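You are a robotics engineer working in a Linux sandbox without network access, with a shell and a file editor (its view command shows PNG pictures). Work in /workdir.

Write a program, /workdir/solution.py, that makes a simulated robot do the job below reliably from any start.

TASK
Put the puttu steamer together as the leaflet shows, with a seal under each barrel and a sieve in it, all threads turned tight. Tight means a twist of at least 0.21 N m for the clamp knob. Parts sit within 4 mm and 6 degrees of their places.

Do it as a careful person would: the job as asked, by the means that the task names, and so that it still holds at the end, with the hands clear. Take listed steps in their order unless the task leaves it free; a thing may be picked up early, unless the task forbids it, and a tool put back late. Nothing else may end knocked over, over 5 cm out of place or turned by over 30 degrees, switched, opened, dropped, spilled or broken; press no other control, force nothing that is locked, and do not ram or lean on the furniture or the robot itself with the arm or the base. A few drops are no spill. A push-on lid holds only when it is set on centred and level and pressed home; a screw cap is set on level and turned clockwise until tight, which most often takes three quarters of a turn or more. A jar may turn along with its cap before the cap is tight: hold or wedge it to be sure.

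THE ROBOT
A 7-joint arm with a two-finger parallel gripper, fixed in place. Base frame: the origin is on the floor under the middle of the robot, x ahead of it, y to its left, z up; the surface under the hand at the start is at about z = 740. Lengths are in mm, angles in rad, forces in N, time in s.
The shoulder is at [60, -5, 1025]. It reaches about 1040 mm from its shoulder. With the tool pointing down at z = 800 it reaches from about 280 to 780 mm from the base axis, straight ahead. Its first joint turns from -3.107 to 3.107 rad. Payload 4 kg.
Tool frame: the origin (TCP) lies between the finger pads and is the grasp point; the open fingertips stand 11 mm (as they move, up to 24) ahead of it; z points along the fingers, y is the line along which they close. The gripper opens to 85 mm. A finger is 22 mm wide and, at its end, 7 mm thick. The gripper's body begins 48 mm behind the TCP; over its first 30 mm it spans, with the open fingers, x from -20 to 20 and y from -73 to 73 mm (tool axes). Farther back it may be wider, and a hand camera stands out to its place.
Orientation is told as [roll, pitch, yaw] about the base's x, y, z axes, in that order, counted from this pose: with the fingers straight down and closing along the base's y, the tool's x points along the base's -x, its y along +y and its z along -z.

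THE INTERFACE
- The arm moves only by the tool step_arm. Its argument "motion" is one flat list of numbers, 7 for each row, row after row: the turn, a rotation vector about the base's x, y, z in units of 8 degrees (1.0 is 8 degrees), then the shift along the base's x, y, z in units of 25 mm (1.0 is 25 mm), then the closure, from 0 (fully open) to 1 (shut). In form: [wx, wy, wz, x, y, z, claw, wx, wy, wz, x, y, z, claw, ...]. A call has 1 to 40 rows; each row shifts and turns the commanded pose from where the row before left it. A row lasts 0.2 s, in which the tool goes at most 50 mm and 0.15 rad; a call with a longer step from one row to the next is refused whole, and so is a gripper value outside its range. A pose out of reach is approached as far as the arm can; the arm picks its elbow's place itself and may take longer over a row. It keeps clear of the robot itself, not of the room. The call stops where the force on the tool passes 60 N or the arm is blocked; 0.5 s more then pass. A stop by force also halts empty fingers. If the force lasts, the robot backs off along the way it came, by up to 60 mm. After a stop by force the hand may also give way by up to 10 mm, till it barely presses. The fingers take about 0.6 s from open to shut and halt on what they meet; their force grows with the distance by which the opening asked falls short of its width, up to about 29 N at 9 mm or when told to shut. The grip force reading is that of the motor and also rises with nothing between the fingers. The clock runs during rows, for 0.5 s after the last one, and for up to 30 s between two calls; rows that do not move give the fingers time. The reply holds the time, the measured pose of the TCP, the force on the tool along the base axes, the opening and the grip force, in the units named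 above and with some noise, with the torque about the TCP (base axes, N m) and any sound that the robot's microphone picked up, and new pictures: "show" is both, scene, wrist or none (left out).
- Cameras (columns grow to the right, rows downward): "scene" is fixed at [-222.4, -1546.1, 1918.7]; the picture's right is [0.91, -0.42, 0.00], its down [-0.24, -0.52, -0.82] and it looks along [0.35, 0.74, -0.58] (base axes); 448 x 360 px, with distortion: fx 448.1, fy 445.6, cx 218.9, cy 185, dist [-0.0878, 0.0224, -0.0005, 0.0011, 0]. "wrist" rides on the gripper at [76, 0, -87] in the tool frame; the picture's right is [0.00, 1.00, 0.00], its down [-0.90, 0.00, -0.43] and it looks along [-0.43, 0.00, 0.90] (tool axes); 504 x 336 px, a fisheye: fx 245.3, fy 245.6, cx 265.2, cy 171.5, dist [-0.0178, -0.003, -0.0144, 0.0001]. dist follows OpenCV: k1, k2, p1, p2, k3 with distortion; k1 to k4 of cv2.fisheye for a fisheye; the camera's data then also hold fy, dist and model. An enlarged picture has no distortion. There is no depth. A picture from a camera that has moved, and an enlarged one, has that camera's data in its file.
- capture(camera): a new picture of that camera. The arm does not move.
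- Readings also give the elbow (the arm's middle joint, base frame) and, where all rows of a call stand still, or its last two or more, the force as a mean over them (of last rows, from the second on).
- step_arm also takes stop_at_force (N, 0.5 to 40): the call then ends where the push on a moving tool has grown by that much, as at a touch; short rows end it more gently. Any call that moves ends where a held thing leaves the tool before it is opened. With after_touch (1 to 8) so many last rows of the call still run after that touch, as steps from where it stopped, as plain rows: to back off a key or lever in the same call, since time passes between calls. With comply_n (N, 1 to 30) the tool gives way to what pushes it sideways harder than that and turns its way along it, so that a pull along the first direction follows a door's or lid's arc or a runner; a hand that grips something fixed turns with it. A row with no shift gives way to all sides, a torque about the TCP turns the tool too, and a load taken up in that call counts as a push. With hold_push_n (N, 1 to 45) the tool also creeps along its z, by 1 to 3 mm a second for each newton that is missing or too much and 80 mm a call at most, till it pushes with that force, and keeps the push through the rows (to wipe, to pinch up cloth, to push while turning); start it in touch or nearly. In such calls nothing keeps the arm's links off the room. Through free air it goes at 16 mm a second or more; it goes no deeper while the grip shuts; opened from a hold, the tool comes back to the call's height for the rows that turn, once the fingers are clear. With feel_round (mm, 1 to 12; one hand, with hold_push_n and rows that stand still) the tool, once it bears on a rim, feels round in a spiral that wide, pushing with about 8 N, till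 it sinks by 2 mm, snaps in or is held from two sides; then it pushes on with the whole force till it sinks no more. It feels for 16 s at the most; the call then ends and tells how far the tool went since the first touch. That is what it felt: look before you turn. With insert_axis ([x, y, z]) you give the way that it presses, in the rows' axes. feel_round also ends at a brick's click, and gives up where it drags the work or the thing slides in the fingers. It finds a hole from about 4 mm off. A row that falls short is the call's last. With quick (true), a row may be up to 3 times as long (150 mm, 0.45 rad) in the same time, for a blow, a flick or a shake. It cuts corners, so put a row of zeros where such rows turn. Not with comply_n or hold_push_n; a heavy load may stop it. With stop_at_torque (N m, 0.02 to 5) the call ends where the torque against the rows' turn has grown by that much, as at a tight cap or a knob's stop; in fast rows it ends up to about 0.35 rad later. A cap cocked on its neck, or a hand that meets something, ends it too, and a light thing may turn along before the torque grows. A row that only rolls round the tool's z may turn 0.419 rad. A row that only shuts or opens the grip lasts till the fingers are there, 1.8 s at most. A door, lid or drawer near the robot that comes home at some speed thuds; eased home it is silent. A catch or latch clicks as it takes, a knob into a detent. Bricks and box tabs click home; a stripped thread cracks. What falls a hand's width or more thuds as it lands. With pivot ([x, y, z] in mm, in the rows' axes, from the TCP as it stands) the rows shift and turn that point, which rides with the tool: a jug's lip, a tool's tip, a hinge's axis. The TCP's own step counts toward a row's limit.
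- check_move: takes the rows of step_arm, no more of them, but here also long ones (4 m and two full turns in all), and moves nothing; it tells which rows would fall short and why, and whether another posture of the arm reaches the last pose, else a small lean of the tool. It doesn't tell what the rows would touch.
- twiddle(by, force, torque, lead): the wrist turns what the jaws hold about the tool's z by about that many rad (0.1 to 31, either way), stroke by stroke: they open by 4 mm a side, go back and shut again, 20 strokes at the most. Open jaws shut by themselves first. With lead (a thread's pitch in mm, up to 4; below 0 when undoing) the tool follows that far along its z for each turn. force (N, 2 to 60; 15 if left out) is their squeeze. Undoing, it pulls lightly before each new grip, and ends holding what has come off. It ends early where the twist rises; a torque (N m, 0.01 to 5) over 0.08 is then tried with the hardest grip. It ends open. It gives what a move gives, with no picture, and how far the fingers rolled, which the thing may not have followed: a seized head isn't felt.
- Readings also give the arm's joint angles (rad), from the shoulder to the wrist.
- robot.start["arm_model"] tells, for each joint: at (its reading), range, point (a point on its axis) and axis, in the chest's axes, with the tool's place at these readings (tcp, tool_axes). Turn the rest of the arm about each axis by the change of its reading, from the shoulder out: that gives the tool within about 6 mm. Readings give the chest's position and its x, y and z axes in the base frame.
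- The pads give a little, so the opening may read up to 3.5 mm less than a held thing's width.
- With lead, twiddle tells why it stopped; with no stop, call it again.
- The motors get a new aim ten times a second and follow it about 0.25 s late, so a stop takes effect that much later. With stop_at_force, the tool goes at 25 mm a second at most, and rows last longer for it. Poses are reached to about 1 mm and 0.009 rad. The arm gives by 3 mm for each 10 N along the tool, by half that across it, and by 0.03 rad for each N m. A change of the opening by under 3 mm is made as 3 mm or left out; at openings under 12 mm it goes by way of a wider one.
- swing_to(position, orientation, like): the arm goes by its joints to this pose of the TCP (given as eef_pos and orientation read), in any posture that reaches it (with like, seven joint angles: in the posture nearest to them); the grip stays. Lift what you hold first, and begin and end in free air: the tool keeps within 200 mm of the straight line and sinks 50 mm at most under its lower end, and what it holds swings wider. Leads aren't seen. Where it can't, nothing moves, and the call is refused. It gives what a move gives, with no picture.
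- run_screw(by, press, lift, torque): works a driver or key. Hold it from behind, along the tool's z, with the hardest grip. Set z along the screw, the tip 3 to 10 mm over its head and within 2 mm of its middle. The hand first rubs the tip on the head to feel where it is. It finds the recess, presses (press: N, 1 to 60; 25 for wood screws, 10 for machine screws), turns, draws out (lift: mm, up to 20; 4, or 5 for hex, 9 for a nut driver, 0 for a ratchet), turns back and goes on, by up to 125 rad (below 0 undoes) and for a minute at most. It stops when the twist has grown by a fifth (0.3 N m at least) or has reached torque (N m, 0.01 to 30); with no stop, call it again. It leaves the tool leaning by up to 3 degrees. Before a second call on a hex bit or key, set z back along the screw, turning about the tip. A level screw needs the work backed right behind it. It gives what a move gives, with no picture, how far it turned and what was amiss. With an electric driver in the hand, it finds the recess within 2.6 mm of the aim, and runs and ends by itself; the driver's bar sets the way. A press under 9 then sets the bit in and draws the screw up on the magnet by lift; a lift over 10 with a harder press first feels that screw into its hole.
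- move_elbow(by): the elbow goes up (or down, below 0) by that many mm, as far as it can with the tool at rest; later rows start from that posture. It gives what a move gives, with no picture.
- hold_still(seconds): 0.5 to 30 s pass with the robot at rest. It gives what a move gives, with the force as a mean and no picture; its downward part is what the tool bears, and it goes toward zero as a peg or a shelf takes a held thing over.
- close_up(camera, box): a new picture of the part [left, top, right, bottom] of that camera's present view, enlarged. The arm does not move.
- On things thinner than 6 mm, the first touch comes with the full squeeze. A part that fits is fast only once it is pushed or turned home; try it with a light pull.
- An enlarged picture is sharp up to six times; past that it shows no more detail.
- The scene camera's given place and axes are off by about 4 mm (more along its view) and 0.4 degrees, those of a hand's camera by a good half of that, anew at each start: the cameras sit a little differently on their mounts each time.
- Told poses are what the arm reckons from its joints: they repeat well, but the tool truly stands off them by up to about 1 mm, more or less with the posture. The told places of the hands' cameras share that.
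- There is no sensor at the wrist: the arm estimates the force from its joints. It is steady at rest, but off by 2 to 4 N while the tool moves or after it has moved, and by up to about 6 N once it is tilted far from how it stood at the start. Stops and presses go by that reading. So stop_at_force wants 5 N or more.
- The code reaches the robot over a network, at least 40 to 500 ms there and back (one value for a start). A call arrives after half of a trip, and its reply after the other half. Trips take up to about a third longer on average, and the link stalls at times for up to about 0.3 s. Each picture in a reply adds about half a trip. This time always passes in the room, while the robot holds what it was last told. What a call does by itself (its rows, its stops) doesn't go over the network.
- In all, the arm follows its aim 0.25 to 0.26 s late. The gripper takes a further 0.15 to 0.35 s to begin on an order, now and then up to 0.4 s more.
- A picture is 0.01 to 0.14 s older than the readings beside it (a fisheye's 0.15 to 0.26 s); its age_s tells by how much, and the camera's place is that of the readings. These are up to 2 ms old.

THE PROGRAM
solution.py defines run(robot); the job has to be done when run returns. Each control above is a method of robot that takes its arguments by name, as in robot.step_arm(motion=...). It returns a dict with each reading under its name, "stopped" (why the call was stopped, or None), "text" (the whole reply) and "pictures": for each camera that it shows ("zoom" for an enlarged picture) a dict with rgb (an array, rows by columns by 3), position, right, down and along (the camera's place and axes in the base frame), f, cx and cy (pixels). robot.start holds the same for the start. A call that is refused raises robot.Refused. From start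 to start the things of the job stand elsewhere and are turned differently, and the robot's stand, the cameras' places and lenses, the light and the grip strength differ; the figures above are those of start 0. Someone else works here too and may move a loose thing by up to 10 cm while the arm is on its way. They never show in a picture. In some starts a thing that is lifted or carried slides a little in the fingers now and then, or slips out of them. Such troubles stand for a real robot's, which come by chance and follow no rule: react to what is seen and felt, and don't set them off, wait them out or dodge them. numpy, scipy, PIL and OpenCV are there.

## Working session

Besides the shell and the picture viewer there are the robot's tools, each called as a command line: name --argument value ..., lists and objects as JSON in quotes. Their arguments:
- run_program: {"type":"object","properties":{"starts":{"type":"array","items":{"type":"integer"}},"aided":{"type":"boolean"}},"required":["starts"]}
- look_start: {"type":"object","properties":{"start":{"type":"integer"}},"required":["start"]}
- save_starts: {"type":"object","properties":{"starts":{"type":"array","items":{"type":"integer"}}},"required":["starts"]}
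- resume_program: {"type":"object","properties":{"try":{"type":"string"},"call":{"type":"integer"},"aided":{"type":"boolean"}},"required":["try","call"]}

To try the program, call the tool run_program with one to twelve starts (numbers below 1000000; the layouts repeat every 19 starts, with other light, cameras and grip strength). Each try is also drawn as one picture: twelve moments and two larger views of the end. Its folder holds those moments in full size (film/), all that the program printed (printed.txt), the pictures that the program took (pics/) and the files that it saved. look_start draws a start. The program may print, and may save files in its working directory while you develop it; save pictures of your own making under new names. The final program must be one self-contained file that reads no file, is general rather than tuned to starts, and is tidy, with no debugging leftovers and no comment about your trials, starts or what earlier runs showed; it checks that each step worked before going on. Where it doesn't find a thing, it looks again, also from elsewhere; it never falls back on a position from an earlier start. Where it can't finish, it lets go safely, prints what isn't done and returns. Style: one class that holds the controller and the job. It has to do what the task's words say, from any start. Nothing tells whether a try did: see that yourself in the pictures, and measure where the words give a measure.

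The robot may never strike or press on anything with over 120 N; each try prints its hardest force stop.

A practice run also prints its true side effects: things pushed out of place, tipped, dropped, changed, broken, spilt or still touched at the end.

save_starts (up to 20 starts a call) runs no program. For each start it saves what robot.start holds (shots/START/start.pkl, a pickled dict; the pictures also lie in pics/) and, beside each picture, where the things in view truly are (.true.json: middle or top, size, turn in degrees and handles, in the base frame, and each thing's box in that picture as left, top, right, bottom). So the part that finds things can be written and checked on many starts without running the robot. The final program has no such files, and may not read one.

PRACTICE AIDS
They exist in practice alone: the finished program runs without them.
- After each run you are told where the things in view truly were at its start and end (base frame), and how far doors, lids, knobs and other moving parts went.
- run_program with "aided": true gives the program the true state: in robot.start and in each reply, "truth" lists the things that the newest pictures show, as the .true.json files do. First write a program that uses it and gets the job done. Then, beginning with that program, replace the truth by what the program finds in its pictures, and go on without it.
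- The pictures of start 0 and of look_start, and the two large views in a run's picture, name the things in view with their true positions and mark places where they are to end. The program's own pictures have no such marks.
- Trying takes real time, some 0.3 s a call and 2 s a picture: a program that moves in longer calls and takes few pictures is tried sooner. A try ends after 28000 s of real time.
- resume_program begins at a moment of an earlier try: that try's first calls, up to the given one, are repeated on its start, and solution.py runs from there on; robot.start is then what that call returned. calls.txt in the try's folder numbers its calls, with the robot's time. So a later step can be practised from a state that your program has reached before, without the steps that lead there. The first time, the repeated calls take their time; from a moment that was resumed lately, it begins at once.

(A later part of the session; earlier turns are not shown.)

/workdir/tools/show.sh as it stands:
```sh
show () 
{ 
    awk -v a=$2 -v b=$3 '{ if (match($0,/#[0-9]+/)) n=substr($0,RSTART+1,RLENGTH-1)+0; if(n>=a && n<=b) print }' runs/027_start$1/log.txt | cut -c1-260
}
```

run_program --starts '[0,5,6,9,13,8,14,2,4,15,16,18]' --aided true

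```text
start 0: the program ran to its end; ended at 1221 s after 613 calls; force stops 1, the hardest at 77 N; side effects: none; picture: runs/029_start0/film.png
truly, at the start (base frame, mm): boiler gasket middle [477.0, -374.0, 744.0], turned -85.0 degrees; nozzle deck middle [493.0, 147.0, 755.0], turned -92.0 degrees; vent weight middle [398.0, 292.0, 756.0], turned 91.0 degrees; nozzle seal middle [254.0, 10.0, 744.0], turned 114.0 degrees; puttu barrel middle [646.0, 410.0, 808.0], turned -137.0 degrees; barrel sieve middle [276.0, -597.0, 792.0], turned -146.0 degrees; barrel lid middle [406.0, -570.0, 756.0], turned 168.0 degrees; nozzle seal middle [503.0, 334.0, 744.0], turned 52.0 degrees; puttu barrel middle [354.0, 355.0, 808.0], turned 47.0 degrees; barrel sieve middle [664.0, -484.0, 792.0], turned -1.0 degrees; barrel lid middle [251.0, -240.0, 756.0], turned 65.0 degrees; nozzle seal middle [288.0, 151.0, 744.0], turned 31.0 degrees; puttu barrel middle [614.0, 314.0, 808.0], turned -88.0 degrees; barrel sieve middle [350.0, -718.0, 792.0], turned -7.0 degrees; barrel lid middle [578.0, -632.0, 756.0], turned -31.0 degrees; clamp knob middle [614.0, -100.0, 751.0], turned 140.0 degrees
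truly, at the end (base frame, mm): boiler gasket middle [500.0, 354.0, 828.0], turned -49.0 degrees; nozzle deck middle [495.0, 367.0, 848.0], turned -157.0 degrees; vent weight middle [501.0, 355.0, 861.0], turned 130.0 degrees; nozzle seal middle [522.0, 305.0, 842.0], turned 96.0 degrees; puttu barrel middle [646.0, 410.0, 808.0], turned -137.0 degrees; barrel sieve middle [276.0, -597.0, 792.0], turned -146.0 degrees; barrel lid middle [406.0, -570.0, 756.0], turned 168.0 degrees; puttu barrel middle [316.0, 365.0, 808.0], turned 49.0 degrees; barrel sieve middle [664.0, -484.0, 792.0], turned -1.0 degrees; barrel lid middle [251.0, -240.0, 756.0], turned 65.0 degrees; nozzle seal middle [533.0, 397.0, 841.0], turned 39.0 degrees; puttu barrel middle [703.0, 328.0, 766.0], turned -83.0 degrees; barrel sieve middle [350.0, -718.0, 792.0], turned -7.0 degrees; barrel lid middle [578.0, -632.0, 756.0], turned -31.0 degrees; clamp knob middle [457.0, 459.0, 848.0], turned -171.0 degrees; clamp knob middle [614.0, 340.0, 848.0], turned 55.0 degrees
the deck left the fingers; looking again
stopped in row 23: the force on the tool passed its limit at 77 N (the readings are from after the stop); the commanded pose is now the measured one; looking again
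t(self.install, kind)
    ~~~~~~~~~~~~^^^^^^^^^^^^^^^^^^^^
  File "solution.py", line 1143, in attempt
    self.locate_deck()
    ~~~~~~~~~~~~~~~~^^
  File "solution.py", line 742, in locate_deck
    raise RuntimeError('the steamer is not where it was')
RuntimeError: the steamer is not where it was

start 5: the program ran to its end; ended at 474 s after 218 calls; force stops 0; side effects: none; picture: runs/029_start5/film.png
truly, at the start (base frame, mm): boiler gasket middle [572.0, -390.0, 744.0], turned 92.0 degrees; nozzle deck middle [511.0, 189.0, 755.0], turned -95.0 degrees; vent weight middle [336.0, 71.0, 756.0], turned 37.0 degrees; nozzle seal middle [318.0, 360.0, 744.0], turned 23.0 degrees; puttu barrel middle [404.0, 389.0, 808.0], turned 169.0 degrees; barrel sieve middle [340.0, -675.0, 792.0], turned -147.0 degrees; barrel lid middle [373.0, -321.0, 756.0], turned -91.0 degrees; nozzle seal middle [317.0, 159.0, 744.0], turned 49.0 degrees; puttu barrel middle [686.0, 369.0, 808.0], turned 0.0 degrees; barrel sieve middle [431.0, -417.0, 792.0], turned -76.0 degrees; barrel lid middle [676.0, -574.0, 756.0], turned -52.0 degrees; nozzle seal middle [315.0, 256.0, 744.0], turned -94.0 degrees; puttu barrel middle [567.0, 409.0, 808.0], turned -158.0 degrees; barrel sieve middle [383.0, -586.0, 792.0], turned -100.0 degrees; barrel lid middle [344.0, -468.0, 756.0], turned -54.0 degrees; clamp knob middle [638.0, -142.0, 751.0], turned 108.0 degrees
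truly, at the end (base frame, mm): boiler gasket middle [633.0, -112.0, 826.0], turned 55.0 degrees; nozzle deck middle [505.0, -86.0, 842.0], turned 170.0 degrees; vent weight middle [336.0, 71.0, 756.0], turned 37.0 degrees; nozzle seal middle [318.0, 360.0, 744.0], turned 23.0 degrees; puttu barrel middle [404.0, 389.0, 808.0], turned 169.0 degrees; barrel sieve middle [340.0, -675.0, 792.0], turned -147.0 degrees; barrel lid middle [373.0, -321.0, 756.0], turned -91.0 degrees; nozzle seal middle [317.0, 159.0, 744.0], turned 49.0 degrees; puttu barrel middle [686.0, 369.0, 808.0], turned 0.0 degrees; barrel sieve middle [431.0, -417.0, 792.0], turned -76.0 degrees; barrel lid middle [676.0, -574.0, 756.0], turned -52.0 degrees; nozzle seal middle [315.0, 256.0, 744.0], turned -94.0 degrees; puttu barrel middle [567.0, 409.0, 808.0], turned -158.0 degrees; barrel sieve middle [383.0, -586.0, 792.0], turned -100.0 degrees; barrel lid middle [344.0, -468.0, 756.0], turned -54.0 degrees; clamp knob middle [637.0, -142.0, 751.0], turned 107.0 degrees
the gasket does not sit right
the boiler is not where it was; looking again
stopped in row 12: the held thing left the tool; the commanded pose is now the measured one; looking again
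t(self.install, kind)
    ~~~~~~~~~~~~^^^^^^^^^^^^^^^^^^^^
  File "solution.py", line 1143, in attempt
    self.locate_deck()
    ~~~~~~~~~~~~~~~~^^
  File "solution.py", line 742, in locate_deck
    raise RuntimeError('the steamer is not where it was')
RuntimeError: the steamer is not where it was

start 6: the program ran to its end; ended at 968 s after 574 calls; force stops 0; side effects: none; picture: runs/029_start6/film.png
truly, at the start (base frame, mm): boiler gasket middle [75.0, -812.0, 744.0], turned -150.0 degrees; nozzle deck middle [514.0, -225.0, 755.0], turned -135.0 degrees; vent weight middle [385.0, -5.0, 756.0], turned -88.0 degrees; nozzle seal middle [593.0, -9.0, 744.0], turned 130.0 degrees; puttu barrel middle [691.0, 50.0, 808.0], turned 152.0 degrees; barrel sieve middle [-129.0, -622.0, 792.0], turned 166.0 degrees; barrel lid middle [73.0, -461.0, 756.0], turned 175.0 degrees; nozzle seal middle [388.0, -115.0, 744.0], turned -156.0 degrees; puttu barrel middle [634.0, -115.0, 808.0], turned -8.0 degrees; barrel sieve middle [-43.0, -479.0, 792.0], turned 111.0 degrees; barrel lid middle [-206.0, -693.0, 756.0], turned 22.0 degrees; nozzle seal middle [452.0, -31.0, 744.0], turned -121.0 degrees; puttu barrel middle [755.0, -62.0, 808.0], turned 82.0 degrees; barrel sieve middle [283.0, -667.0, 792.0], turned -6.0 degrees; barrel lid middle [-85.0, -710.0, 756.0], turned -77.0 degrees; clamp knob middle [135.0, -520.0, 751.0], turned 110.0 degrees
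truly, at the end (base frame, mm): nozzle deck middle [318.0, -404.0, 839.0], turned 103.0 degrees; vent weight middle [426.0, -89.0, 751.0], turned 9.0 degrees; nozzle seal middle [593.0, -9.0, 744.0], turned 130.0 degrees; puttu barrel middle [691.0, 50.0, 808.0], turned 152.0 degrees; barrel sieve middle [-129.0, -622.0, 792.0], turned 166.0 degrees; barrel lid middle [73.0, -461.0, 756.0], turned 175.0 degrees; nozzle seal middle [388.0, -115.0, 744.0], turned -156.0 degrees; puttu barrel middle [634.0, -115.0, 808.0], turned -8.0 degrees; barrel sieve middle [-43.0, -479.0, 792.0], turned 111.0 degrees; barrel lid middle [-206.0, -693.0, 756.0], turned 22.0 degrees; nozzle seal middle [448.0, -16.0, 744.0], turned -126.0 degrees; puttu barrel middle [755.0, -62.0, 808.0], turned 82.0 degrees; barrel sieve middle [283.0, -667.0, 792.0], turned -6.0 degrees; barrel lid middle [-85.0, -710.0, 756.0], turned -77.0 degrees; clamp knob middle [272.0, -516.0, 840.0], turned 136.0 degrees; clamp knob middle [415.0, -380.0, 840.0], turned -32.0 degrees
the gasket is not where it was; looking again
the weight is not where it was; looking again
the weight left the fingers; looking again
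the weight is not where it was; looking again
st recent call last):
  File "solution.py", line 1263, in run
    j.run()
    ~~~~~^^
  File "solution.py", line 1152, in run
    self.attempt(self.install, kind)
    ~~~~~~~~~~~~^^^^^^^^^^^^^^^^^^^^
  File "solution.py", line 1144, in attempt
    raise RuntimeError('gave up')
RuntimeError: gave up

start 9: the program ran to its end; ended at 1518 s after 779 calls; force stops 0; side effects: none; picture: runs/029_start9/film.png
truly, at the start (base frame, mm): boiler gasket middle [456.0, -381.0, 744.0], turned 5.0 degrees; nozzle deck middle [476.0, 155.0, 755.0], turned -90.0 degrees; vent weight middle [267.0, -236.0, 756.0], turned -1.0 degrees; nozzle seal middle [267.0, 79.0, 744.0], turned 177.0 degrees; puttu barrel middle [610.0, 347.0, 808.0], turned 88.0 degrees; barrel sieve middle [497.0, -582.0, 792.0], turned 28.0 degrees; barrel lid middle [241.0, -402.0, 756.0], turned 6.0 degrees; nozzle seal middle [403.0, 448.0, 744.0], turned 94.0 degrees; puttu barrel middle [669.0, 193.0, 808.0], turned -150.0 degrees; barrel sieve middle [582.0, -646.0, 792.0], turned -87.0 degrees; barrel lid middle [283.0, -562.0, 756.0], turned 18.0 degrees; nozzle seal middle [375.0, 348.0, 744.0], turned 108.0 degrees; puttu barrel middle [657.0, 98.0, 808.0], turned 104.0 degrees; barrel sieve middle [378.0, -545.0, 792.0], turned -1.0 degrees; barrel lid middle [266.0, -709.0, 756.0], turned -159.0 degrees; clamp knob middle [284.0, -171.0, 751.0], turned -157.0 degrees
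truly, at the end (base frame, mm): nozzle deck middle [453.0, -122.0, 839.0], turned 146.0 degrees; vent weight middle [445.0, -133.0, 852.0], turned 6.0 degrees; nozzle seal middle [416.0, -178.0, 832.0], turned 94.0 degrees; puttu barrel middle [421.0, -85.0, 904.0], turned 43.0 degrees; barrel sieve middle [498.0, -136.0, 911.0], turned 62.0 degrees; barrel lid middle [241.0, -402.0, 756.0], turned 6.0 degrees; nozzle seal middle [422.0, -84.0, 832.0], turned 27.0 degrees; puttu barrel middle [498.0, -137.0, 904.0], turned 175.0 degrees; barrel sieve middle [360.0, -419.0, 754.0], turned -38.0 degrees; barrel lid middle [283.0, -562.0, 756.0], turned 18.0 degrees; nozzle seal middle [500.0, -136.0, 832.0], turned 40.0 degrees; puttu barrel middle [415.0, -177.0, 904.0], turned 68.0 degrees; barrel sieve middle [414.0, -177.0, 911.0], turned 30.0 degrees; barrel lid middle [266.0, -709.0, 756.0], turned -159.0 degrees; clamp knob middle [495.0, -234.0, 840.0], turned -80.0 degrees; clamp knob middle [331.0, -125.0, 840.0], turned 171.0 degrees
stopped in row 4: the held thing left the tool; the commanded pose is now the measured one; looking again
the seal left the fingers; looking again
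the sieve left the fingers; looking again
no sieve is to be seen; looking again
no sieve is to be seen; looking again
st recent call last):
  File "solution.py", line 1263, in run
    j.run()
    ~~~~~^^
  File "solution.py", line 1152, in run
    self.attempt(self.install, kind)
    ~~~~~~~~~~~~^^^^^^^^^^^^^^^^^^^^
  File "solution.py", line 1144, in attempt
    raise RuntimeError('gave up')
RuntimeError: gave up

start 13: the program ran to its end; ended at 1455 s after 817 calls; force stops 0; side effects: none; picture: runs/029_start13/film.png
truly, at the start (base frame, mm): boiler gasket middle [488.0, -376.0, 744.0], turned -89.0 degrees; nozzle deck middle [423.0, 154.0, 755.0], turned -86.0 degrees; vent weight middle [269.0, -143.0, 756.0], turned -37.0 degrees; nozzle seal middle [244.0, 6.0, 744.0], turned 72.0 degrees; puttu barrel middle [377.0, 325.0, 808.0], turned -91.0 degrees; barrel sieve middle [513.0, -538.0, 792.0], turned 89.0 degrees; barrel lid middle [380.0, -537.0, 756.0], turned 146.0 degrees; nozzle seal middle [249.0, 227.0, 744.0], turned -93.0 degrees; puttu barrel middle [529.0, 408.0, 808.0], turned -23.0 degrees; barrel sieve middle [305.0, -414.0, 792.0], turned 9.0 degrees; barrel lid middle [440.0, -677.0, 756.0], turned 54.0 degrees; nozzle seal middle [289.0, 383.0, 744.0], turned 136.0 degrees; puttu barrel middle [414.0, 404.0, 808.0], turned -13.0 degrees; barrel sieve middle [657.0, -421.0, 792.0], turned 26.0 degrees; barrel lid middle [308.0, -689.0, 756.0], turned -48.0 degrees; clamp knob middle [270.0, -480.0, 751.0], turned 32.0 degrees
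truly, at the end (base frame, mm): nozzle deck middle [460.0, -107.0, 839.0], turned 148.0 degrees; vent weight middle [453.0, -119.0, 852.0], turned -42.0 degrees; nozzle seal middle [424.0, -165.0, 832.0], turned 150.0 degrees; puttu barrel middle [424.0, -164.0, 904.0], turned -162.0 degrees; barrel sieve middle [424.0, -164.0, 911.0], turned 116.0 degrees; barrel lid middle [380.0, -537.0, 756.0], turned 146.0 degrees; nozzle seal middle [507.0, -121.0, 832.0], turned -156.0 degrees; puttu barrel middle [427.0, -72.0, 904.0], turned -75.0 degrees; barrel sieve middle [311.0, -386.0, 754.0], turned -65.0 degrees; barrel lid middle [440.0, -677.0, 756.0], turned 54.0 degrees; nozzle seal middle [428.0, -72.0, 832.0], turned 66.0 degrees; puttu barrel middle [507.0, -120.0, 904.0], turned -77.0 degrees; barrel sieve middle [507.0, -119.0, 911.0], turned 43.0 degrees; barrel lid middle [308.0, -689.0, 756.0], turned -48.0 degrees; clamp knob middle [512.0, -21.0, 840.0], turned 90.0 degrees; clamp knob middle [339.0, -116.0, 840.0], turned 23.0 degrees
the gasket is not where it was; looking again
the sieve left the fingers; looking again
no sieve is to be seen; looking again
no sieve is to be seen; looking again
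no sieve is to be seen; looking again
st recent call last):
  File "solution.py", line 1263, in run
    j.run()
    ~~~~~^^
  File "solution.py", line 1152, in run
    self.attempt(self.install, kind)
    ~~~~~~~~~~~~^^^^^^^^^^^^^^^^^^^^
  File "solution.py", line 1144, in attempt
    raise RuntimeError('gave up')
RuntimeError: gave up

start 8: the program ran to its end; ended at 968 s after 584 calls; force stops 1, the hardest at 65 N; side effects: pt barrel0 on the floor; picture: runs/029_start8/film.png
truly, at the start (base frame, mm): boiler gasket middle [508.0, -284.0, 744.0], turned -86.0 degrees; nozzle deck middle [493.0, 245.0, 755.0], turned -90.0 degrees; vent weight middle [241.0, 186.0, 756.0], turned -46.0 degrees; nozzle seal middle [268.0, 112.0, 744.0], turned 106.0 degrees; puttu barrel middle [331.0, 383.0, 808.0], turned -85.0 degrees; barrel sieve middle [602.0, -524.0, 792.0], turned -108.0 degrees; barrel lid middle [380.0, -463.0, 756.0], turned 41.0 degrees; nozzle seal middle [306.0, 204.0, 744.0], turned -79.0 degrees; puttu barrel middle [519.0, 540.0, 808.0], turned -133.0 degrees; barrel sieve middle [525.0, -442.0, 792.0], turned 37.0 degrees; barrel lid middle [279.0, -544.0, 756.0], turned -173.0 degrees; nozzle seal middle [336.0, 520.0, 744.0], turned -166.0 degrees; puttu barrel middle [524.0, 423.0, 808.0], turned 9.0 degrees; barrel sieve middle [762.0, -405.0, 792.0], turned 45.0 degrees; barrel lid middle [488.0, -571.0, 756.0], turned 6.0 degrees; clamp knob middle [265.0, -154.0, 751.0], turned -78.0 degrees
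truly, at the end (base frame, mm): nozzle deck middle [315.0, 521.0, 848.0], turned -16.0 degrees; vent weight middle [318.0, 533.0, 861.0], turned 74.0 degrees; nozzle seal middle [356.0, 496.0, 842.0], turned 138.0 degrees; barrel sieve middle [602.0, -524.0, 792.0], turned -108.0 degrees; nozzle seal middle [334.0, 586.0, 841.0], turned -58.0 degrees; puttu barrel middle [519.0, 540.0, 808.0], turned -133.0 degrees; barrel sieve middle [525.0, -442.0, 792.0], turned 37.0 degrees; barrel lid middle [279.0, -544.0, 756.0], turned -173.0 degrees; puttu barrel middle [524.0, 423.0, 808.0], turned 9.0 degrees; barrel sieve middle [762.0, -405.0, 792.0], turned 45.0 degrees; barrel lid middle [488.0, -571.0, 756.0], turned 6.0 degrees; clamp knob middle [429.0, 560.0, 849.0], turned 7.0 degrees; clamp knob middle [239.0, 614.0, 848.0], turned -107.0 degrees; clamp knob middle [287.0, 423.0, 849.0], turned 148.0 degrees; steamer leaflet middle [758.0, -90.0, 873.0], turned -93.0 degrees
stopped in row 4: the held thing left the tool; the commanded pose is now the measured one; looking again
stopped in row 27: the force on the tool passed its limit at 65 N (the readings are from after the stop); the commanded pose is now the measured one; looking again
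t(self.install, kind)
    ~~~~~~~~~~~~^^^^^^^^^^^^^^^^^^^^
  File "solution.py", line 1143, in attempt
    self.locate_deck()
    ~~~~~~~~~~~~~~~~^^
  File "solution.py", line 742, in locate_deck
    raise RuntimeError('the steamer is not where it was')
RuntimeError: the steamer is not where it was

start 14: the program ran to its end; ended at 1349 s after 715 calls; force stops 0; side effects: none; picture: runs/029_start14/film.png
truly, at the start (base frame, mm): boiler gasket middle [601.0, -406.0, 744.0], turned -95.0 degrees; nozzle deck middle [584.0, 158.0, 755.0], turned -95.0 degrees; vent weight middle [634.0, -62.0, 756.0], turned 136.0 degrees; nozzle seal middle [310.0, -140.0, 744.0], turned -165.0 degrees; puttu barrel middle [632.0, 367.0, 808.0], turned -43.0 degrees; barrel sieve middle [753.0, -522.0, 792.0], turned 82.0 degrees; barrel lid middle [414.0, -488.0, 756.0], turned -137.0 degrees; nozzle seal middle [323.0, 89.0, 744.0], turned 179.0 degrees; puttu barrel middle [325.0, 436.0, 808.0], turned -179.0 degrees; barrel sieve middle [354.0, -314.0, 792.0], turned -172.0 degrees; barrel lid middle [502.0, -641.0, 756.0], turned 13.0 degrees; nozzle seal middle [283.0, 350.0, 744.0], turned -169.0 degrees; puttu barrel middle [373.0, 282.0, 808.0], turned 37.0 degrees; barrel sieve middle [645.0, -560.0, 792.0], turned -154.0 degrees; barrel lid middle [302.0, -610.0, 756.0], turned 151.0 degrees; clamp knob middle [318.0, -252.0, 751.0], turned 56.0 degrees
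truly, at the end (base frame, mm): nozzle deck middle [507.0, -110.0, 839.0], turned 148.0 degrees; vent weight middle [501.0, -122.0, 852.0], turned 97.0 degrees; nozzle seal middle [554.0, -124.0, 832.0], turned -151.0 degrees; puttu barrel middle [474.0, -75.0, 904.0], turned -86.0 degrees; barrel lid middle [471.0, -168.0, 975.0], turned -104.0 degrees; nozzle seal middle [472.0, -167.0, 832.0], turned -177.0 degrees; puttu barrel middle [554.0, -123.0, 904.0], turned 108.0 degrees; barrel lid middle [475.0, -75.0, 975.0], turned 58.0 degrees; nozzle seal middle [474.0, -74.0, 832.0], turned 85.0 degrees; puttu barrel middle [472.0, -168.0, 904.0], turned -27.0 degrees; barrel lid middle [554.0, -124.0, 975.0], turned -156.0 degrees; clamp knob middle [387.0, -119.0, 840.0], turned 96.0 degrees; clamp knob middle [555.0, -222.0, 840.0], turned -171.0 degrees; clamp knob middle [560.0, -25.0, 840.0], turned -21.0 degrees; puttu boiler middle [489.0, -122.0, 792.0], turned -91.0 degrees

start 2: the program ran to its end; ended at 1440 s after 717 calls; force stops 0; side effects: none; picture: runs/029_start2/film.png
truly, at the start (base frame, mm): boiler gasket middle [140.0, -604.0, 744.0], turned -134.0 degrees; nozzle deck middle [520.0, -185.0, 755.0], turned -135.0 degrees; vent weight middle [510.0, -378.0, 756.0], turned -10.0 degrees; nozzle seal middle [220.0, -182.0, 744.0], turned -156.0 degrees; puttu barrel middle [742.0, -275.0, 808.0], turned 22.0 degrees; barrel sieve middle [-90.0, -651.0, 792.0], turned -169.0 degrees; barrel lid middle [-31.0, -563.0, 756.0], turned -132.0 degrees; nozzle seal middle [321.0, -139.0, 744.0], turned -173.0 degrees; puttu barrel middle [683.0, -39.0, 808.0], turned -143.0 degrees; barrel sieve middle [74.0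, -443.0, 792.0], turned -5.0 degrees; barrel lid middle [120.0, -819.0, 756.0], turned -12.0 degrees; nozzle seal middle [530.0, 56.0, 744.0], turned -60.0 degrees; puttu barrel middle [648.0, -382.0, 808.0], turned 37.0 degrees; barrel sieve middle [238.0, -758.0, 792.0], turned -60.0 degrees; barrel lid middle [-56.0, -771.0, 756.0], turned -76.0 degrees; clamp knob middle [-116.0, -533.0, 751.0], turned 173.0 degrees
truly, at the end (base frame, mm): boiler gasket middle [296.0, -410.0, 819.0], turned 174.0 degrees; nozzle deck middle [311.0, -409.0, 839.0], turned 100.0 degrees; vent weight middle [298.0, -412.0, 852.0], turned -44.0 degrees; nozzle seal middle [244.0, -420.0, 832.0], turned -137.0 degrees; puttu barrel middle [316.0, -361.0, 904.0], turned -11.0 degrees; barrel lid middle [244.0, -419.0, 975.0], turned -100.0 degrees; nozzle seal middle [332.0, -452.0, 832.0], turned 157.0 degrees; puttu barrel middle [244.0, -419.0, 904.0], turned 155.0 degrees; barrel lid middle [315.0, -361.0, 975.0], turned 19.0 degrees; nozzle seal middle [317.0, -361.0, 832.0], turned -123.0 degrees; puttu barrel middle [333.0, -452.0, 904.0], turned 11.0 degrees; barrel lid middle [331.0, -452.0, 975.0], turned -37.0 degrees; clamp knob middle [409.0, -391.0, 840.0], turned -147.0 degrees; clamp knob middle [258.0, -517.0, 840.0], turned 179.0 degrees; clamp knob middle [224.0, -323.0, 840.0], turned -43.0 degrees; puttu boiler middle [289.0, -401.0, 792.0], turned -140.0 degrees
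the gasket is not where it was; looking again

start 4: the program ran to its end; ended at 1050 s after 569 calls; force stops 1, the hardest at 60 N; side effects: none; picture: runs/029_start4/film.png
truly, at the start (base frame, mm): boiler gasket middle [577.0, -329.0, 744.0], turned 172.0 degrees; nozzle deck middle [560.0, 191.0, 755.0], turned -91.0 degrees; vent weight middle [371.0, 212.0, 756.0], turned 160.0 degrees; nozzle seal middle [369.0, 137.0, 744.0], turned 163.0 degrees; puttu barrel middle [479.0, 375.0, 808.0], turned -70.0 degrees; barrel sieve middle [537.0, -533.0, 792.0], turned -80.0 degrees; barrel lid middle [381.0, -296.0, 756.0], turned 68.0 degrees; nozzle seal middle [388.0, 290.0, 744.0], turned 167.0 degrees; puttu barrel middle [593.0, 441.0, 808.0], turned 10.0 degrees; barrel sieve middle [452.0, -609.0, 792.0], turned -9.0 degrees; barrel lid middle [602.0, -628.0, 756.0], turned 87.0 degrees; nozzle seal middle [373.0, 449.0, 744.0], turned -66.0 degrees; puttu barrel middle [763.0, 327.0, 808.0], turned 39.0 degrees; barrel sieve middle [672.0, -494.0, 792.0], turned 45.0 degrees; barrel lid middle [371.0, -626.0, 756.0], turned 82.0 degrees; clamp knob middle [345.0, -464.0, 751.0], turned -9.0 degrees
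truly, at the end (base frame, mm): nozzle deck middle [351.0, 465.0, 848.0], turned -26.0 degrees; vent weight middle [356.0, 479.0, 861.0], turned 166.0 degrees; nozzle seal middle [387.0, 433.0, 847.0], turned -137.0 degrees; puttu barrel middle [539.0, 523.0, 765.0], turned -170.0 degrees; barrel sieve middle [537.0, -533.0, 792.0], turned -80.0 degrees; barrel lid middle [381.0, -296.0, 756.0], turned 68.0 degrees; nozzle seal middle [381.0, 525.0, 839.0], turned 163.0 degrees; puttu barrel middle [593.0, 440.0, 808.0], turned 10.0 degrees; barrel sieve middle [452.0, -609.0, 792.0], turned -9.0 degrees; barrel lid middle [602.0, -628.0, 756.0], turned 87.0 degrees; puttu barrel middle [763.0, 327.0, 808.0], turned 39.0 degrees; barrel sieve middle [672.0, -494.0, 792.0], turned 45.0 degrees; barrel lid middle [371.0, -626.0, 756.0], turned 82.0 degrees; clamp knob middle [470.0, 484.0, 855.0], turned 82.0 degrees; clamp knob middle [305.0, 375.0, 854.0], turned 120.0 degrees; clamp knob middle [293.0, 571.0, 836.0], turned -143.0 degrees
stopped in row 26: the force on the tool passed its limit at 60 N (the readings are from after the stop); the commanded pose is now the measured one; looking again
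t(self.install, kind)
    ~~~~~~~~~~~~^^^^^^^^^^^^^^^^^^^^
  File "solution.py", line 1143, in attempt
    self.locate_deck()
    ~~~~~~~~~~~~~~~~^^
  File "solution.py", line 742, in locate_deck
    raise RuntimeError('the steamer is not where it was')
RuntimeError: the steamer is not where it was

start 15: the program ran to its end; ended at 959 s after 545 calls; force stops 1, the hardest at 71 N; side effects: none; picture: runs/029_start15/film.png
truly, at the start (base frame, mm): boiler gasket middle [242.0, -625.0, 744.0], turned -138.0 degrees; nozzle deck middle [623.0, -263.0, 755.0], turned -135.0 degrees; vent weight middle [299.0, -280.0, 756.0], turned -30.0 degrees; nozzle seal middle [468.0, -183.0, 744.0], turned -18.0 degrees; puttu barrel middle [743.0, 17.0, 808.0], turned -65.0 degrees; barrel sieve middle [158.0, -821.0, 792.0], turned -145.0 degrees; barrel lid middle [31.0, -657.0, 756.0], turned -156.0 degrees; nozzle seal middle [526.0, -86.0, 744.0], turned 79.0 degrees; puttu barrel middle [688.0, -94.0, 808.0], turned 160.0 degrees; barrel sieve middle [13.0, -814.0, 792.0], turned -99.0 degrees; barrel lid middle [-27.0, -580.0, 756.0], turned -141.0 degrees; nozzle seal middle [609.0, 29.0, 744.0], turned 29.0 degrees; puttu barrel middle [870.0, -198.0, 808.0], turned 55.0 degrees; barrel sieve middle [331.0, -743.0, 792.0], turned -91.0 degrees; barrel lid middle [-129.0, -652.0, 756.0], turned 102.0 degrees; clamp knob middle [190.0, -368.0, 751.0], turned 127.0 degrees
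truly, at the end (base frame, mm): nozzle deck middle [494.0, 6.0, 839.0], turned -106.0 degrees; vent weight middle [505.0, 5.0, 854.0], turned -42.0 degrees; nozzle seal middle [469.0, -35.0, 834.0], turned 10.0 degrees; puttu barrel middle [743.0, 17.0, 808.0], turned -65.0 degrees; barrel sieve middle [158.0, -821.0, 792.0], turned -145.0 degrees; barrel lid middle [31.0, -657.0, 756.0], turned -156.0 degrees; puttu barrel middle [698.0, -70.0, 808.0], turned 115.0 degrees; barrel sieve middle [13.0, -814.0, 792.0], turned -99.0 degrees; barrel lid middle [-27.0, -580.0, 756.0], turned -141.0 degrees; nozzle seal middle [642.0, 63.0, 744.0], turned 41.0 degrees; puttu barrel middle [870.0, -198.0, 808.0], turned 55.0 degrees; barrel sieve middle [331.0, -743.0, 792.0], turned -91.0 degrees; barrel lid middle [-129.0, -652.0, 756.0], turned 102.0 degrees; clamp knob middle [398.0, 33.0, 827.0], turned 143.0 degrees; clamp knob middle [588.0, 83.0, 842.0], turned 150.0 degrees; clamp knob middle [534.0, -107.0, 856.0], turned 153.0 degrees
stopped in row 20: the force on the tool passed its limit at 71 N (the readings are from after the stop); the commanded pose is now the measured one; looking again
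t(self.install, kind)
    ~~~~~~~~~~~~^^^^^^^^^^^^^^^^^^^^
  File "solution.py", line 1143, in attempt
    self.locate_deck()
    ~~~~~~~~~~~~~~~~^^
  File "solution.py", line 742, in locate_deck
    raise RuntimeError('the steamer is not where it was')
RuntimeError: the steamer is not where it was

start 16: the program ran to its end; ended at 1254 s after 706 calls; force stops 0; side effects: none; picture: runs/029_start16/film.png
truly, at the start (base frame, mm): boiler gasket middle [509.0, -375.0, 744.0], turned -84.0 degrees; nozzle deck middle [528.0, 146.0, 755.0], turned -86.0 degrees; vent weight middle [263.0, 104.0, 756.0], turned 123.0 degrees; nozzle seal middle [260.0, -111.0, 744.0], turned 17.0 degrees; puttu barrel middle [378.0, 432.0, 808.0], turned -56.0 degrees; barrel sieve middle [357.0, -323.0, 792.0], turned 8.0 degrees; barrel lid middle [306.0, -703.0, 756.0], turned -96.0 degrees; nozzle seal middle [486.0, 360.0, 744.0], turned 95.0 degrees; puttu barrel middle [349.0, 238.0, 808.0], turned 121.0 degrees; barrel sieve middle [433.0, -532.0, 792.0], turned 151.0 degrees; barrel lid middle [350.0, -606.0, 756.0], turned -167.0 degrees; nozzle seal middle [258.0, 317.0, 744.0], turned -163.0 degrees; puttu barrel middle [397.0, 329.0, 808.0], turned 17.0 degrees; barrel sieve middle [288.0, -485.0, 792.0], turned -90.0 degrees; barrel lid middle [612.0, -599.0, 756.0], turned 120.0 degrees; clamp knob middle [315.0, -384.0, 751.0], turned 7.0 degrees
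truly, at the end (base frame, mm): nozzle deck middle [456.0, -113.0, 839.0], turned 148.0 degrees; vent weight middle [449.0, -124.0, 852.0], turned 64.0 degrees; nozzle seal middle [420.0, -169.0, 832.0], turned -161.0 degrees; puttu barrel middle [423.0, -76.0, 904.0], turned -121.0 degrees; barrel lid middle [502.0, -126.0, 975.0], turned -41.0 degrees; nozzle seal middle [424.0, -76.0, 832.0], turned 29.0 degrees; puttu barrel middle [420.0, -169.0, 904.0], turned 57.0 degrees; barrel lid middle [420.0, -169.0, 975.0], turned -127.0 degrees; nozzle seal middle [503.0, -126.0, 832.0], turned 124.0 degrees; puttu barrel middle [502.0, -127.0, 904.0], turned -43.0 degrees; barrel lid middle [423.0, -76.0, 975.0], turned 155.0 degrees; clamp knob middle [503.0, -224.0, 840.0], turned 124.0 degrees; clamp knob middle [335.0, -120.0, 840.0], turned 80.0 degrees; clamp knob middle [510.0, -27.0, 840.0], turned 75.0 degrees; puttu boiler middle [437.0, -123.0, 792.0], turned -92.0 degrees

start 18: the program ran to its end; ended at 1042 s after 563 calls; force stops 1, the hardest at 85 N; side effects: none; picture: runs/029_start18/film.png
truly, at the start (base frame, mm): boiler gasket middle [533.0, -428.0, 744.0], turned -86.0 degrees; nozzle deck middle [475.0, 118.0, 755.0], turned -75.0 degrees; vent weight middle [259.0, 162.0, 756.0], turned -171.0 degrees; nozzle seal middle [289.0, 59.0, 744.0], turned -95.0 degrees; puttu barrel middle [380.0, 357.0, 808.0], turned 52.0 degrees; barrel sieve middle [554.0, -595.0, 792.0], turned 114.0 degrees; barrel lid middle [339.0, -385.0, 756.0], turned 30.0 degrees; nozzle seal middle [267.0, -43.0, 744.0], turned 14.0 degrees; puttu barrel middle [472.0, 373.0, 808.0], turned 139.0 degrees; barrel sieve middle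 [240.0, -619.0, 792.0], turned -167.0 degrees; barrel lid middle [454.0, -692.0, 756.0], turned 75.0 degrees; nozzle seal middle [255.0, 288.0, 744.0], turned 40.0 degrees; puttu barrel middle [695.0, 231.0, 808.0], turned 125.0 degrees; barrel sieve middle [731.0, -565.0, 792.0], turned 42.0 degrees; barrel lid middle [295.0, -762.0, 756.0], turned -85.0 degrees; clamp knob middle [257.0, -455.0, 751.0], turned -144.0 degrees
truly, at the end (base frame, mm): boiler gasket middle [245.0, 303.0, 828.0], turned -27.0 degrees; nozzle deck middle [235.0, 313.0, 848.0], turned -135.0 degrees; vent weight middle [245.0, 303.0, 861.0], turned -158.0 degrees; nozzle seal middle [258.0, 355.0, 841.0], turned -46.0 degrees; puttu barrel middle [422.0, 428.0, 765.0], turned -34.0 degrees; barrel sieve middle [554.0, -595.0, 792.0], turned 114.0 degrees; barrel lid middle [339.0, -385.0, 756.0], turned 30.0 degrees; nozzle seal middle [283.0, 266.0, 841.0], turned -6.0 degrees; puttu barrel middle [472.0, 373.0, 808.0], turned 139.0 degrees; barrel lid middle [454.0, -692.0, 756.0], turned 75.0 degrees; puttu barrel middle [695.0, 231.0, 808.0], turned 125.0 degrees; barrel sieve middle [731.0, -565.0, 792.0], turned 42.0 degrees; barrel lid middle [295.0, -762.0, 756.0], turned -85.0 degrees; clamp knob middle [355.0, 333.0, 849.0], turned -46.0 degrees; clamp knob middle [217.0, 192.0, 849.0], turned 167.0 degrees; clamp knob middle [164.0, 383.0, 848.0], turned 66.0 degrees
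stopped in row 26: the force on the tool passed its limit at 85 N (the readings are from after the stop); the commanded pose is now the measured one; looking again
t(self.install, kind)
    ~~~~~~~~~~~~^^^^^^^^^^^^^^^^^^^^
  File "solution.py", line 1143, in attempt
    self.locate_deck()
    ~~~~~~~~~~~~~~~~^^
  File "solution.py", line 742, in locate_deck
    raise RuntimeError('the steamer is not where it was')
RuntimeError: the steamer is not where it was
```

```bash
cd /workdir; sed -i 's/027_start/${R:-029}_start/' tools/show.sh; . tools/show.sh; for k in 18 4 15; do n=$(grep -n "passed its limit" runs/029_start$k/log.txt | head -1 | cut -d: -f1); echo == $k; sed -n "$((n-22)),$((n+1))p" runs/029_start$k/log.txt | cut -c1-220; done
```

```text
== 18
  #515 t948.4 rows20  p[282.0, 85.3, 806.7] F[1.5, -0.9, 2.1] T0.11 w19.2 j7 -0.459 e1416 ['mean force: [1.59, -0.81, 1.21]']
FIT 048_pick_seal #516 share 0.71 at [288.68  59.74 740.  ] d [-0.07 -1.51  0.  ] [0. 0. 0.] err [-0.32  0.74  0.5 ]
  #517 t950.2 rows3  p[282.5, 84.0, 785.5] F[1.2, 0.3, 1.8] T0.05 w19.2 j7 -0.515 e1403 ['mean force: [1.5, -0.02, 1.36]']
  #518 t951.9 rows5 {'stop_at_force': 9} p[282.1, 83.5, 767.3] F[1.9, -0.2, 2.6] T0.08 w19.2 j7 -0.536 e1389 
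  #519 t953.2 rows1  p[282.3, 83.6, 767.4] F[1.9, -0.3, 2.5] T0.08 w7.1 j7 -0.536 e1389 ['mean force: [1.85, -0.33, 2.5]']
  #520 t955.0 rows5  p[282.4, 83.8, 779.4] F[1.0, 0.1, 1.5] T0.0 w7.1 j7 -0.522 e1399 ['mean force: [0.92, 0.22, 1.67]']
PLAN_PLACING #520 t955.0 [3.14 0.  ]
  #521 t960.2 rows22  p[477.5, -146.3, 914.7] F[0.5, 0.2, 2.2] T0.09 w7.1 j7 -0.175 e1401 ['mean force: [0.52, 0.23, 1.98]']
FIT 049_sight_seat_nozzle #522 share 0.71 at [ 497.37 -181.61  740.  ] d [0.51 0.07 0.  ] [0. 0. 0.] 
FIT 050_measure_load_seal #523 share 0.74 at [ 467.93 -168.3   885.99] d [-0.08  0.97  1.79] [ 0.24 -0.04  0.  ] err [-1.07  0.7  -1.51]
  #524 t962.8 rows4  p[506.6, -159.1, 914.4] F[0.9, 0.1, 1.4] T-0.02 w7.1 j7 -0.175 e1388 ['mean force: [1.27, -0.19, 1.66]']
  #525 t964.3 rows4  p[506.6, -159.2, 889.4] F[0.4, 0.2, 1.7] T-0.09 w7.1 j7 -0.182 e1381 ['mean force: [0.93, 0.04, 1.66]']
  #526 t966.7 rows8 {'stop_at_force': 7} p[507.2, -159.0, 877.8] F[0.8, 0.4, 5.7] T-0.05 w7.1 j7 -0.187 e1377 
INSERT #526 t966.7 ('seal', np.float64(109.3), array([0.19, 0.43]))
  #527 t968.0 rows1  p[507.3, -158.5, 877.8] F[0.8, 1.1, 6.0] T-0.02 w16.1 j7 -0.19 e1377 ['mean force: [0.6, 0.96, 6.16]']
  #528 t969.3 rows3  p[506.9, -159.3, 889.7] F[1.4, -0.3, 2.3] T-0.07 w16.1 j7 -0.182 e1381 ['mean force: [1.56, -0.52, 2.29]']
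  #529 t970.7 rows3  p[506.4, -159.4, 893.7] F[1.0, -1.2, 1.7] T-0.12 w48.0 j7 -0.18 e1383 ['mean force: [1.05, -0.8, 1.72]']
  #530 t972.0 rows3  p[497.2, -181.2, 893.4] F[1.6, -0.3, 2.4] T0.0 w48.0 j7 -0.162 e1383 ['mean force: [1.44, -0.57, 2.3]']
  #531 t975.8 rows15 {'stop_at_force': 14} p[497.5, -181.1, 857.7] F[-2.4, 1.0, 15.1] T0.09 w48.7 j7 -0.169 e1370 
SEAL 0.06000000000005912
INSTALL #531 t975.8 ('seal',)
PLAN_GRASP #531 t975.8 ('seal', 350, array([3.14, 0.  ]), -1)
  #532 t981.6 rows27  p[234.4, 309.4, 868.9] F[-0.7, -3.5, -4.7] T-0.08 w43.7 j7 -0.51 e1406 ['stops so far: 1, the hardest at 85 N', 'stopped in row 26: the force on the tool passed its limit at 85 N (the readings are f
PRINT stopped in row 26: the force on the tool passed its limit at 85 N (the readings are from after the stop); the commanded pose is now the measured one; looking again
== 4
FIT 048_pick_seal #522 share 0.84 at [387.52 290.06 740.  ] d [-1.23 -1.19  0.  ] [0. 0. 0.] err [-0.48  0.06  0.5 ]
  #523 t956.9 rows3  p[364.7, 300.7, 785.0] F[1.1, -0.2, 2.3] T0.11 w19.1 j7 0.51 e1357 ['mean force: [0.99, -0.08, 1.89]']
  #524 t958.6 rows5 {'stop_at_force': 9} p[365.1, 301.9, 766.9] F[0.9, 0.9, 1.5] T0.06 w19.1 j7 0.515 e1346 
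  #525 t959.9 rows1  p[365.1, 302.0, 767.1] F[1.3, 1.3, 2.0] T0.06 w7.6 j7 0.515 e1346 ['mean force: [1.15, 1.05, 1.75]']
  #526 t961.6 rows5  p[365.5, 301.3, 778.9] F[0.3, 2.3, 0.1] T0.07 w7.6 j7 0.51 e1353 ['mean force: [0.26, 2.26, 0.15]']
PLAN_PLACING #526 t961.6 [ 3.14 -0.  ]
  #527 t967.5 rows25  p[576.4, -52.3, 914.2] F[1.5, -0.5, 1.3] T0.12 w7.6 j7 0.244 e1358 ['mean force: [1.39, -0.47, 1.16]']
FIT 049_sight_seat_nozzle #528 share 0.67 at [603.15 -81.25 740.  ] d [0.26 0.26 0.  ] [0. 0. 0.] 
FIT 050_measure_load_seal #529 share 0.72 at [572.49 -75.78 886.69] d [0.48 0.93 2.69] [-0.31  0.4   0.  ] err [-0.51  0.22 -0.81]
  #530 t969.9 rows4  p[607.0, -57.4, 913.7] F[0.3, 0.3, 0.9] T0.01 w7.6 j7 0.234 e1341 ['mean force: [0.55, 0.71, 0.59]']
  #531 t971.4 rows4  p[606.9, -57.3, 888.1] F[-0.8, 0.9, 1.4] T0.15 w7.6 j7 0.257 e1332 ['mean force: [-0.72, 1.04, 1.08]']
  #532 t973.7 rows8 {'stop_at_force': 7} p[607.2, -57.3, 878.1] F[0.5, -0.4, 6.1] T0.16 w7.6 j7 0.26 e1329 
INSERT #532 t973.7 ('seal', np.float64(110.6), array([0.19, 0.41]))
  #533 t975.7 rows1  p[607.0, -57.1, 878.2] F[1.4, -0.6, 0.8] T0.14 w16.5 j7 0.26 e1329 ['mean force: [1.37, -0.59, 1.16]']
  #534 t977.0 rows3  p[606.7, -57.4, 888.7] F[-0.3, 1.8, 1.9] T0.08 w16.5 j7 0.253 e1332 ['mean force: [-0.26, 1.66, 2.03]']
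  #535 t978.4 rows3  p[606.6, -57.6, 893.8] F[1.0, 0.8, 1.8] T0.02 w48.5 j7 0.257 e1336 ['mean force: [1.0, 0.49, 2.05]']
  #536 t979.7 rows3  p[603.3, -81.4, 894.1] F[0.8, -0.5, 2.4] T0.17 w48.5 j7 0.255 e1335 ['mean force: [0.52, -0.9, 2.03]']
  #537 t983.4 rows15 {'stop_at_force': 14} p[603.6, -81.4, 857.9] F[-1.1, -0.4, 10.7] T0.08 w48.8 j7 0.271 e1322 
SEAL 0.2599999999999909
INSTALL #537 t983.4 ('seal',)
PLAN_GRASP #537 t983.4 ('seal', 550, array([3.14, 0.  ]), -1)
NEWPLACE #538 puttu barrel [480. 506. 766.] 90
  #538 t989.3 rows27  p[358.1, 474.6, 868.8] F[-3.0, -4.6, -4.5] T-0.06 w43.6 j7 0.087 e1338 ['stops so far: 1, the hardest at 60 N', 'stopped in row 26: the force on the tool passed its limit at 60 N (the readings are f
PRINT stopped in row 26: the force on the tool passed its limit at 60 N (the readings are from after the stop); the commanded pose is now the measured one; looking again
== 15
  #499 t877.9 rows3  p[476.9, -159.7, 785.1] F[1.6, 0.3, -1.4] T0.0 w18.9 j7 0.36 e1343 ['mean force: [1.76, 0.28, -2.02]']
  #500 t879.5 rows5 {'stop_at_force': 9} p[477.2, -159.9, 767.3] F[2.1, -1.2, -1.0] T-0.01 w18.9 j7 0.377 e1333 
  #501 t880.9 rows1  p[477.2, -159.8, 767.2] F[2.1, -1.2, -1.0] T-0.02 w8.1 j7 0.377 e1333 ['mean force: [2.14, -1.19, -1.03]']
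  #502 t882.5 rows5  p[477.3, -159.7, 779.0] F[1.3, -0.9, -3.3] T-0.03 w8.1 j7 0.363 e1339 ['mean force: [1.39, -0.77, -3.24]']
PLAN_PLACING #502 t882.5 [3.66 0.  ]
  #503 t887.1 rows19  p[332.9, -413.9, 906.1] F[1.6, 0.7, -2.3] T-0.04 w8.1 j7 0.799 e1370 ['mean force: [1.58, 0.69, -2.31]']
FIT 046_sight_seat_nozzle #504 share 0.67 at [ 347.7  -450.82  740.  ] d [-1.29  0.06  0.  ] [0. 0. 0.] 
FIT 047_measure_load_seal #505 share 0.75 at [ 320.86 -435.59  879.18] d [-0.27  0.38  3.18] [-0.12  0.41  0.  ] err [-1.14  0.41 -0.32]
  #506 t889.1 rows4  p[360.1, -429.5, 906.1] F[0.5, -0.6, -1.7] T0.0 w8.1 j7 0.785 e1355 ['mean force: [0.86, -0.65, -2.28]']
  #507 t890.3 rows3  p[359.3, -429.4, 888.4] F[1.6, 0.8, -2.6] T-0.08 w8.1 j7 0.796 e1350 ['mean force: [1.68, 0.57, -2.66]']
  #508 t892.7 rows9 {'stop_at_force': 7} p[359.1, -429.6, 878.6] F[2.3, 0.2, -0.7] T-0.08 w8.1 j7 0.801 e1346 ['stopped in row 8: the force on the tool changed by as much as was asked; the commanded pose now lies on the 
INSERT #508 t892.7 ('seal', np.float64(111.4), array([-0.36, -0.28]))
  #509 t893.9 rows1  p[359.0, -429.6, 878.6] F[1.8, 0.3, 0.4] T-0.09 w16.7 j7 0.801 e1346 ['mean force: [2.02, 0.19, -0.7]']
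  #510 t895.2 rows3  p[359.4, -429.2, 892.4] F[1.6, -1.1, -3.6] T-0.09 w16.7 j7 0.791 e1351 ['mean force: [1.42, -0.87, -3.55]']
  #511 t896.5 rows3  p[359.5, -429.3, 893.2] F[2.1, -0.4, -4.3] T-0.11 w48.7 j7 0.791 e1351 ['mean force: [2.02, -0.44, -4.31]']
  #512 t897.7 rows3  p[347.5, -450.6, 893.9] F[2.2, 0.0, -3.0] T0.0 w48.7 j7 0.78 e1343 ['mean force: [1.89, -0.33, -3.05]']
  #513 t901.3 rows15 {'stop_at_force': 14} p[347.8, -451.3, 858.1] F[0.4, 3.5, 8.0] T-0.11 w49.3 j7 0.801 e1331 
SEAL 0.4600000000000364
INSTALL #513 t901.3 ('seal',)
PLAN_GRASP #513 t901.3 ('seal', 474, array([3.14, 0.  ]), -1)
NEWPLACE #514 puttu barrel [698. -70. 808.] 0
NEWPLACE #514 nozzle seal [642.  63. 745.] 0
  #514 t905.9 rows21  p[535.8, -61.8, 870.9] F[-0.3, -3.3, -4.4] T-0.19 w44.0 j7 0.255 e1369 ['stops so far: 1, the hardest at 71 N', 'stopped in row 20: the force on the tool passed its limit at 71 N (the readings are f
PRINT stopped in row 20: the force on the tool passed its limit at 71 N (the readings are from after the stop); the commanded pose is now the measured one; looking again
```

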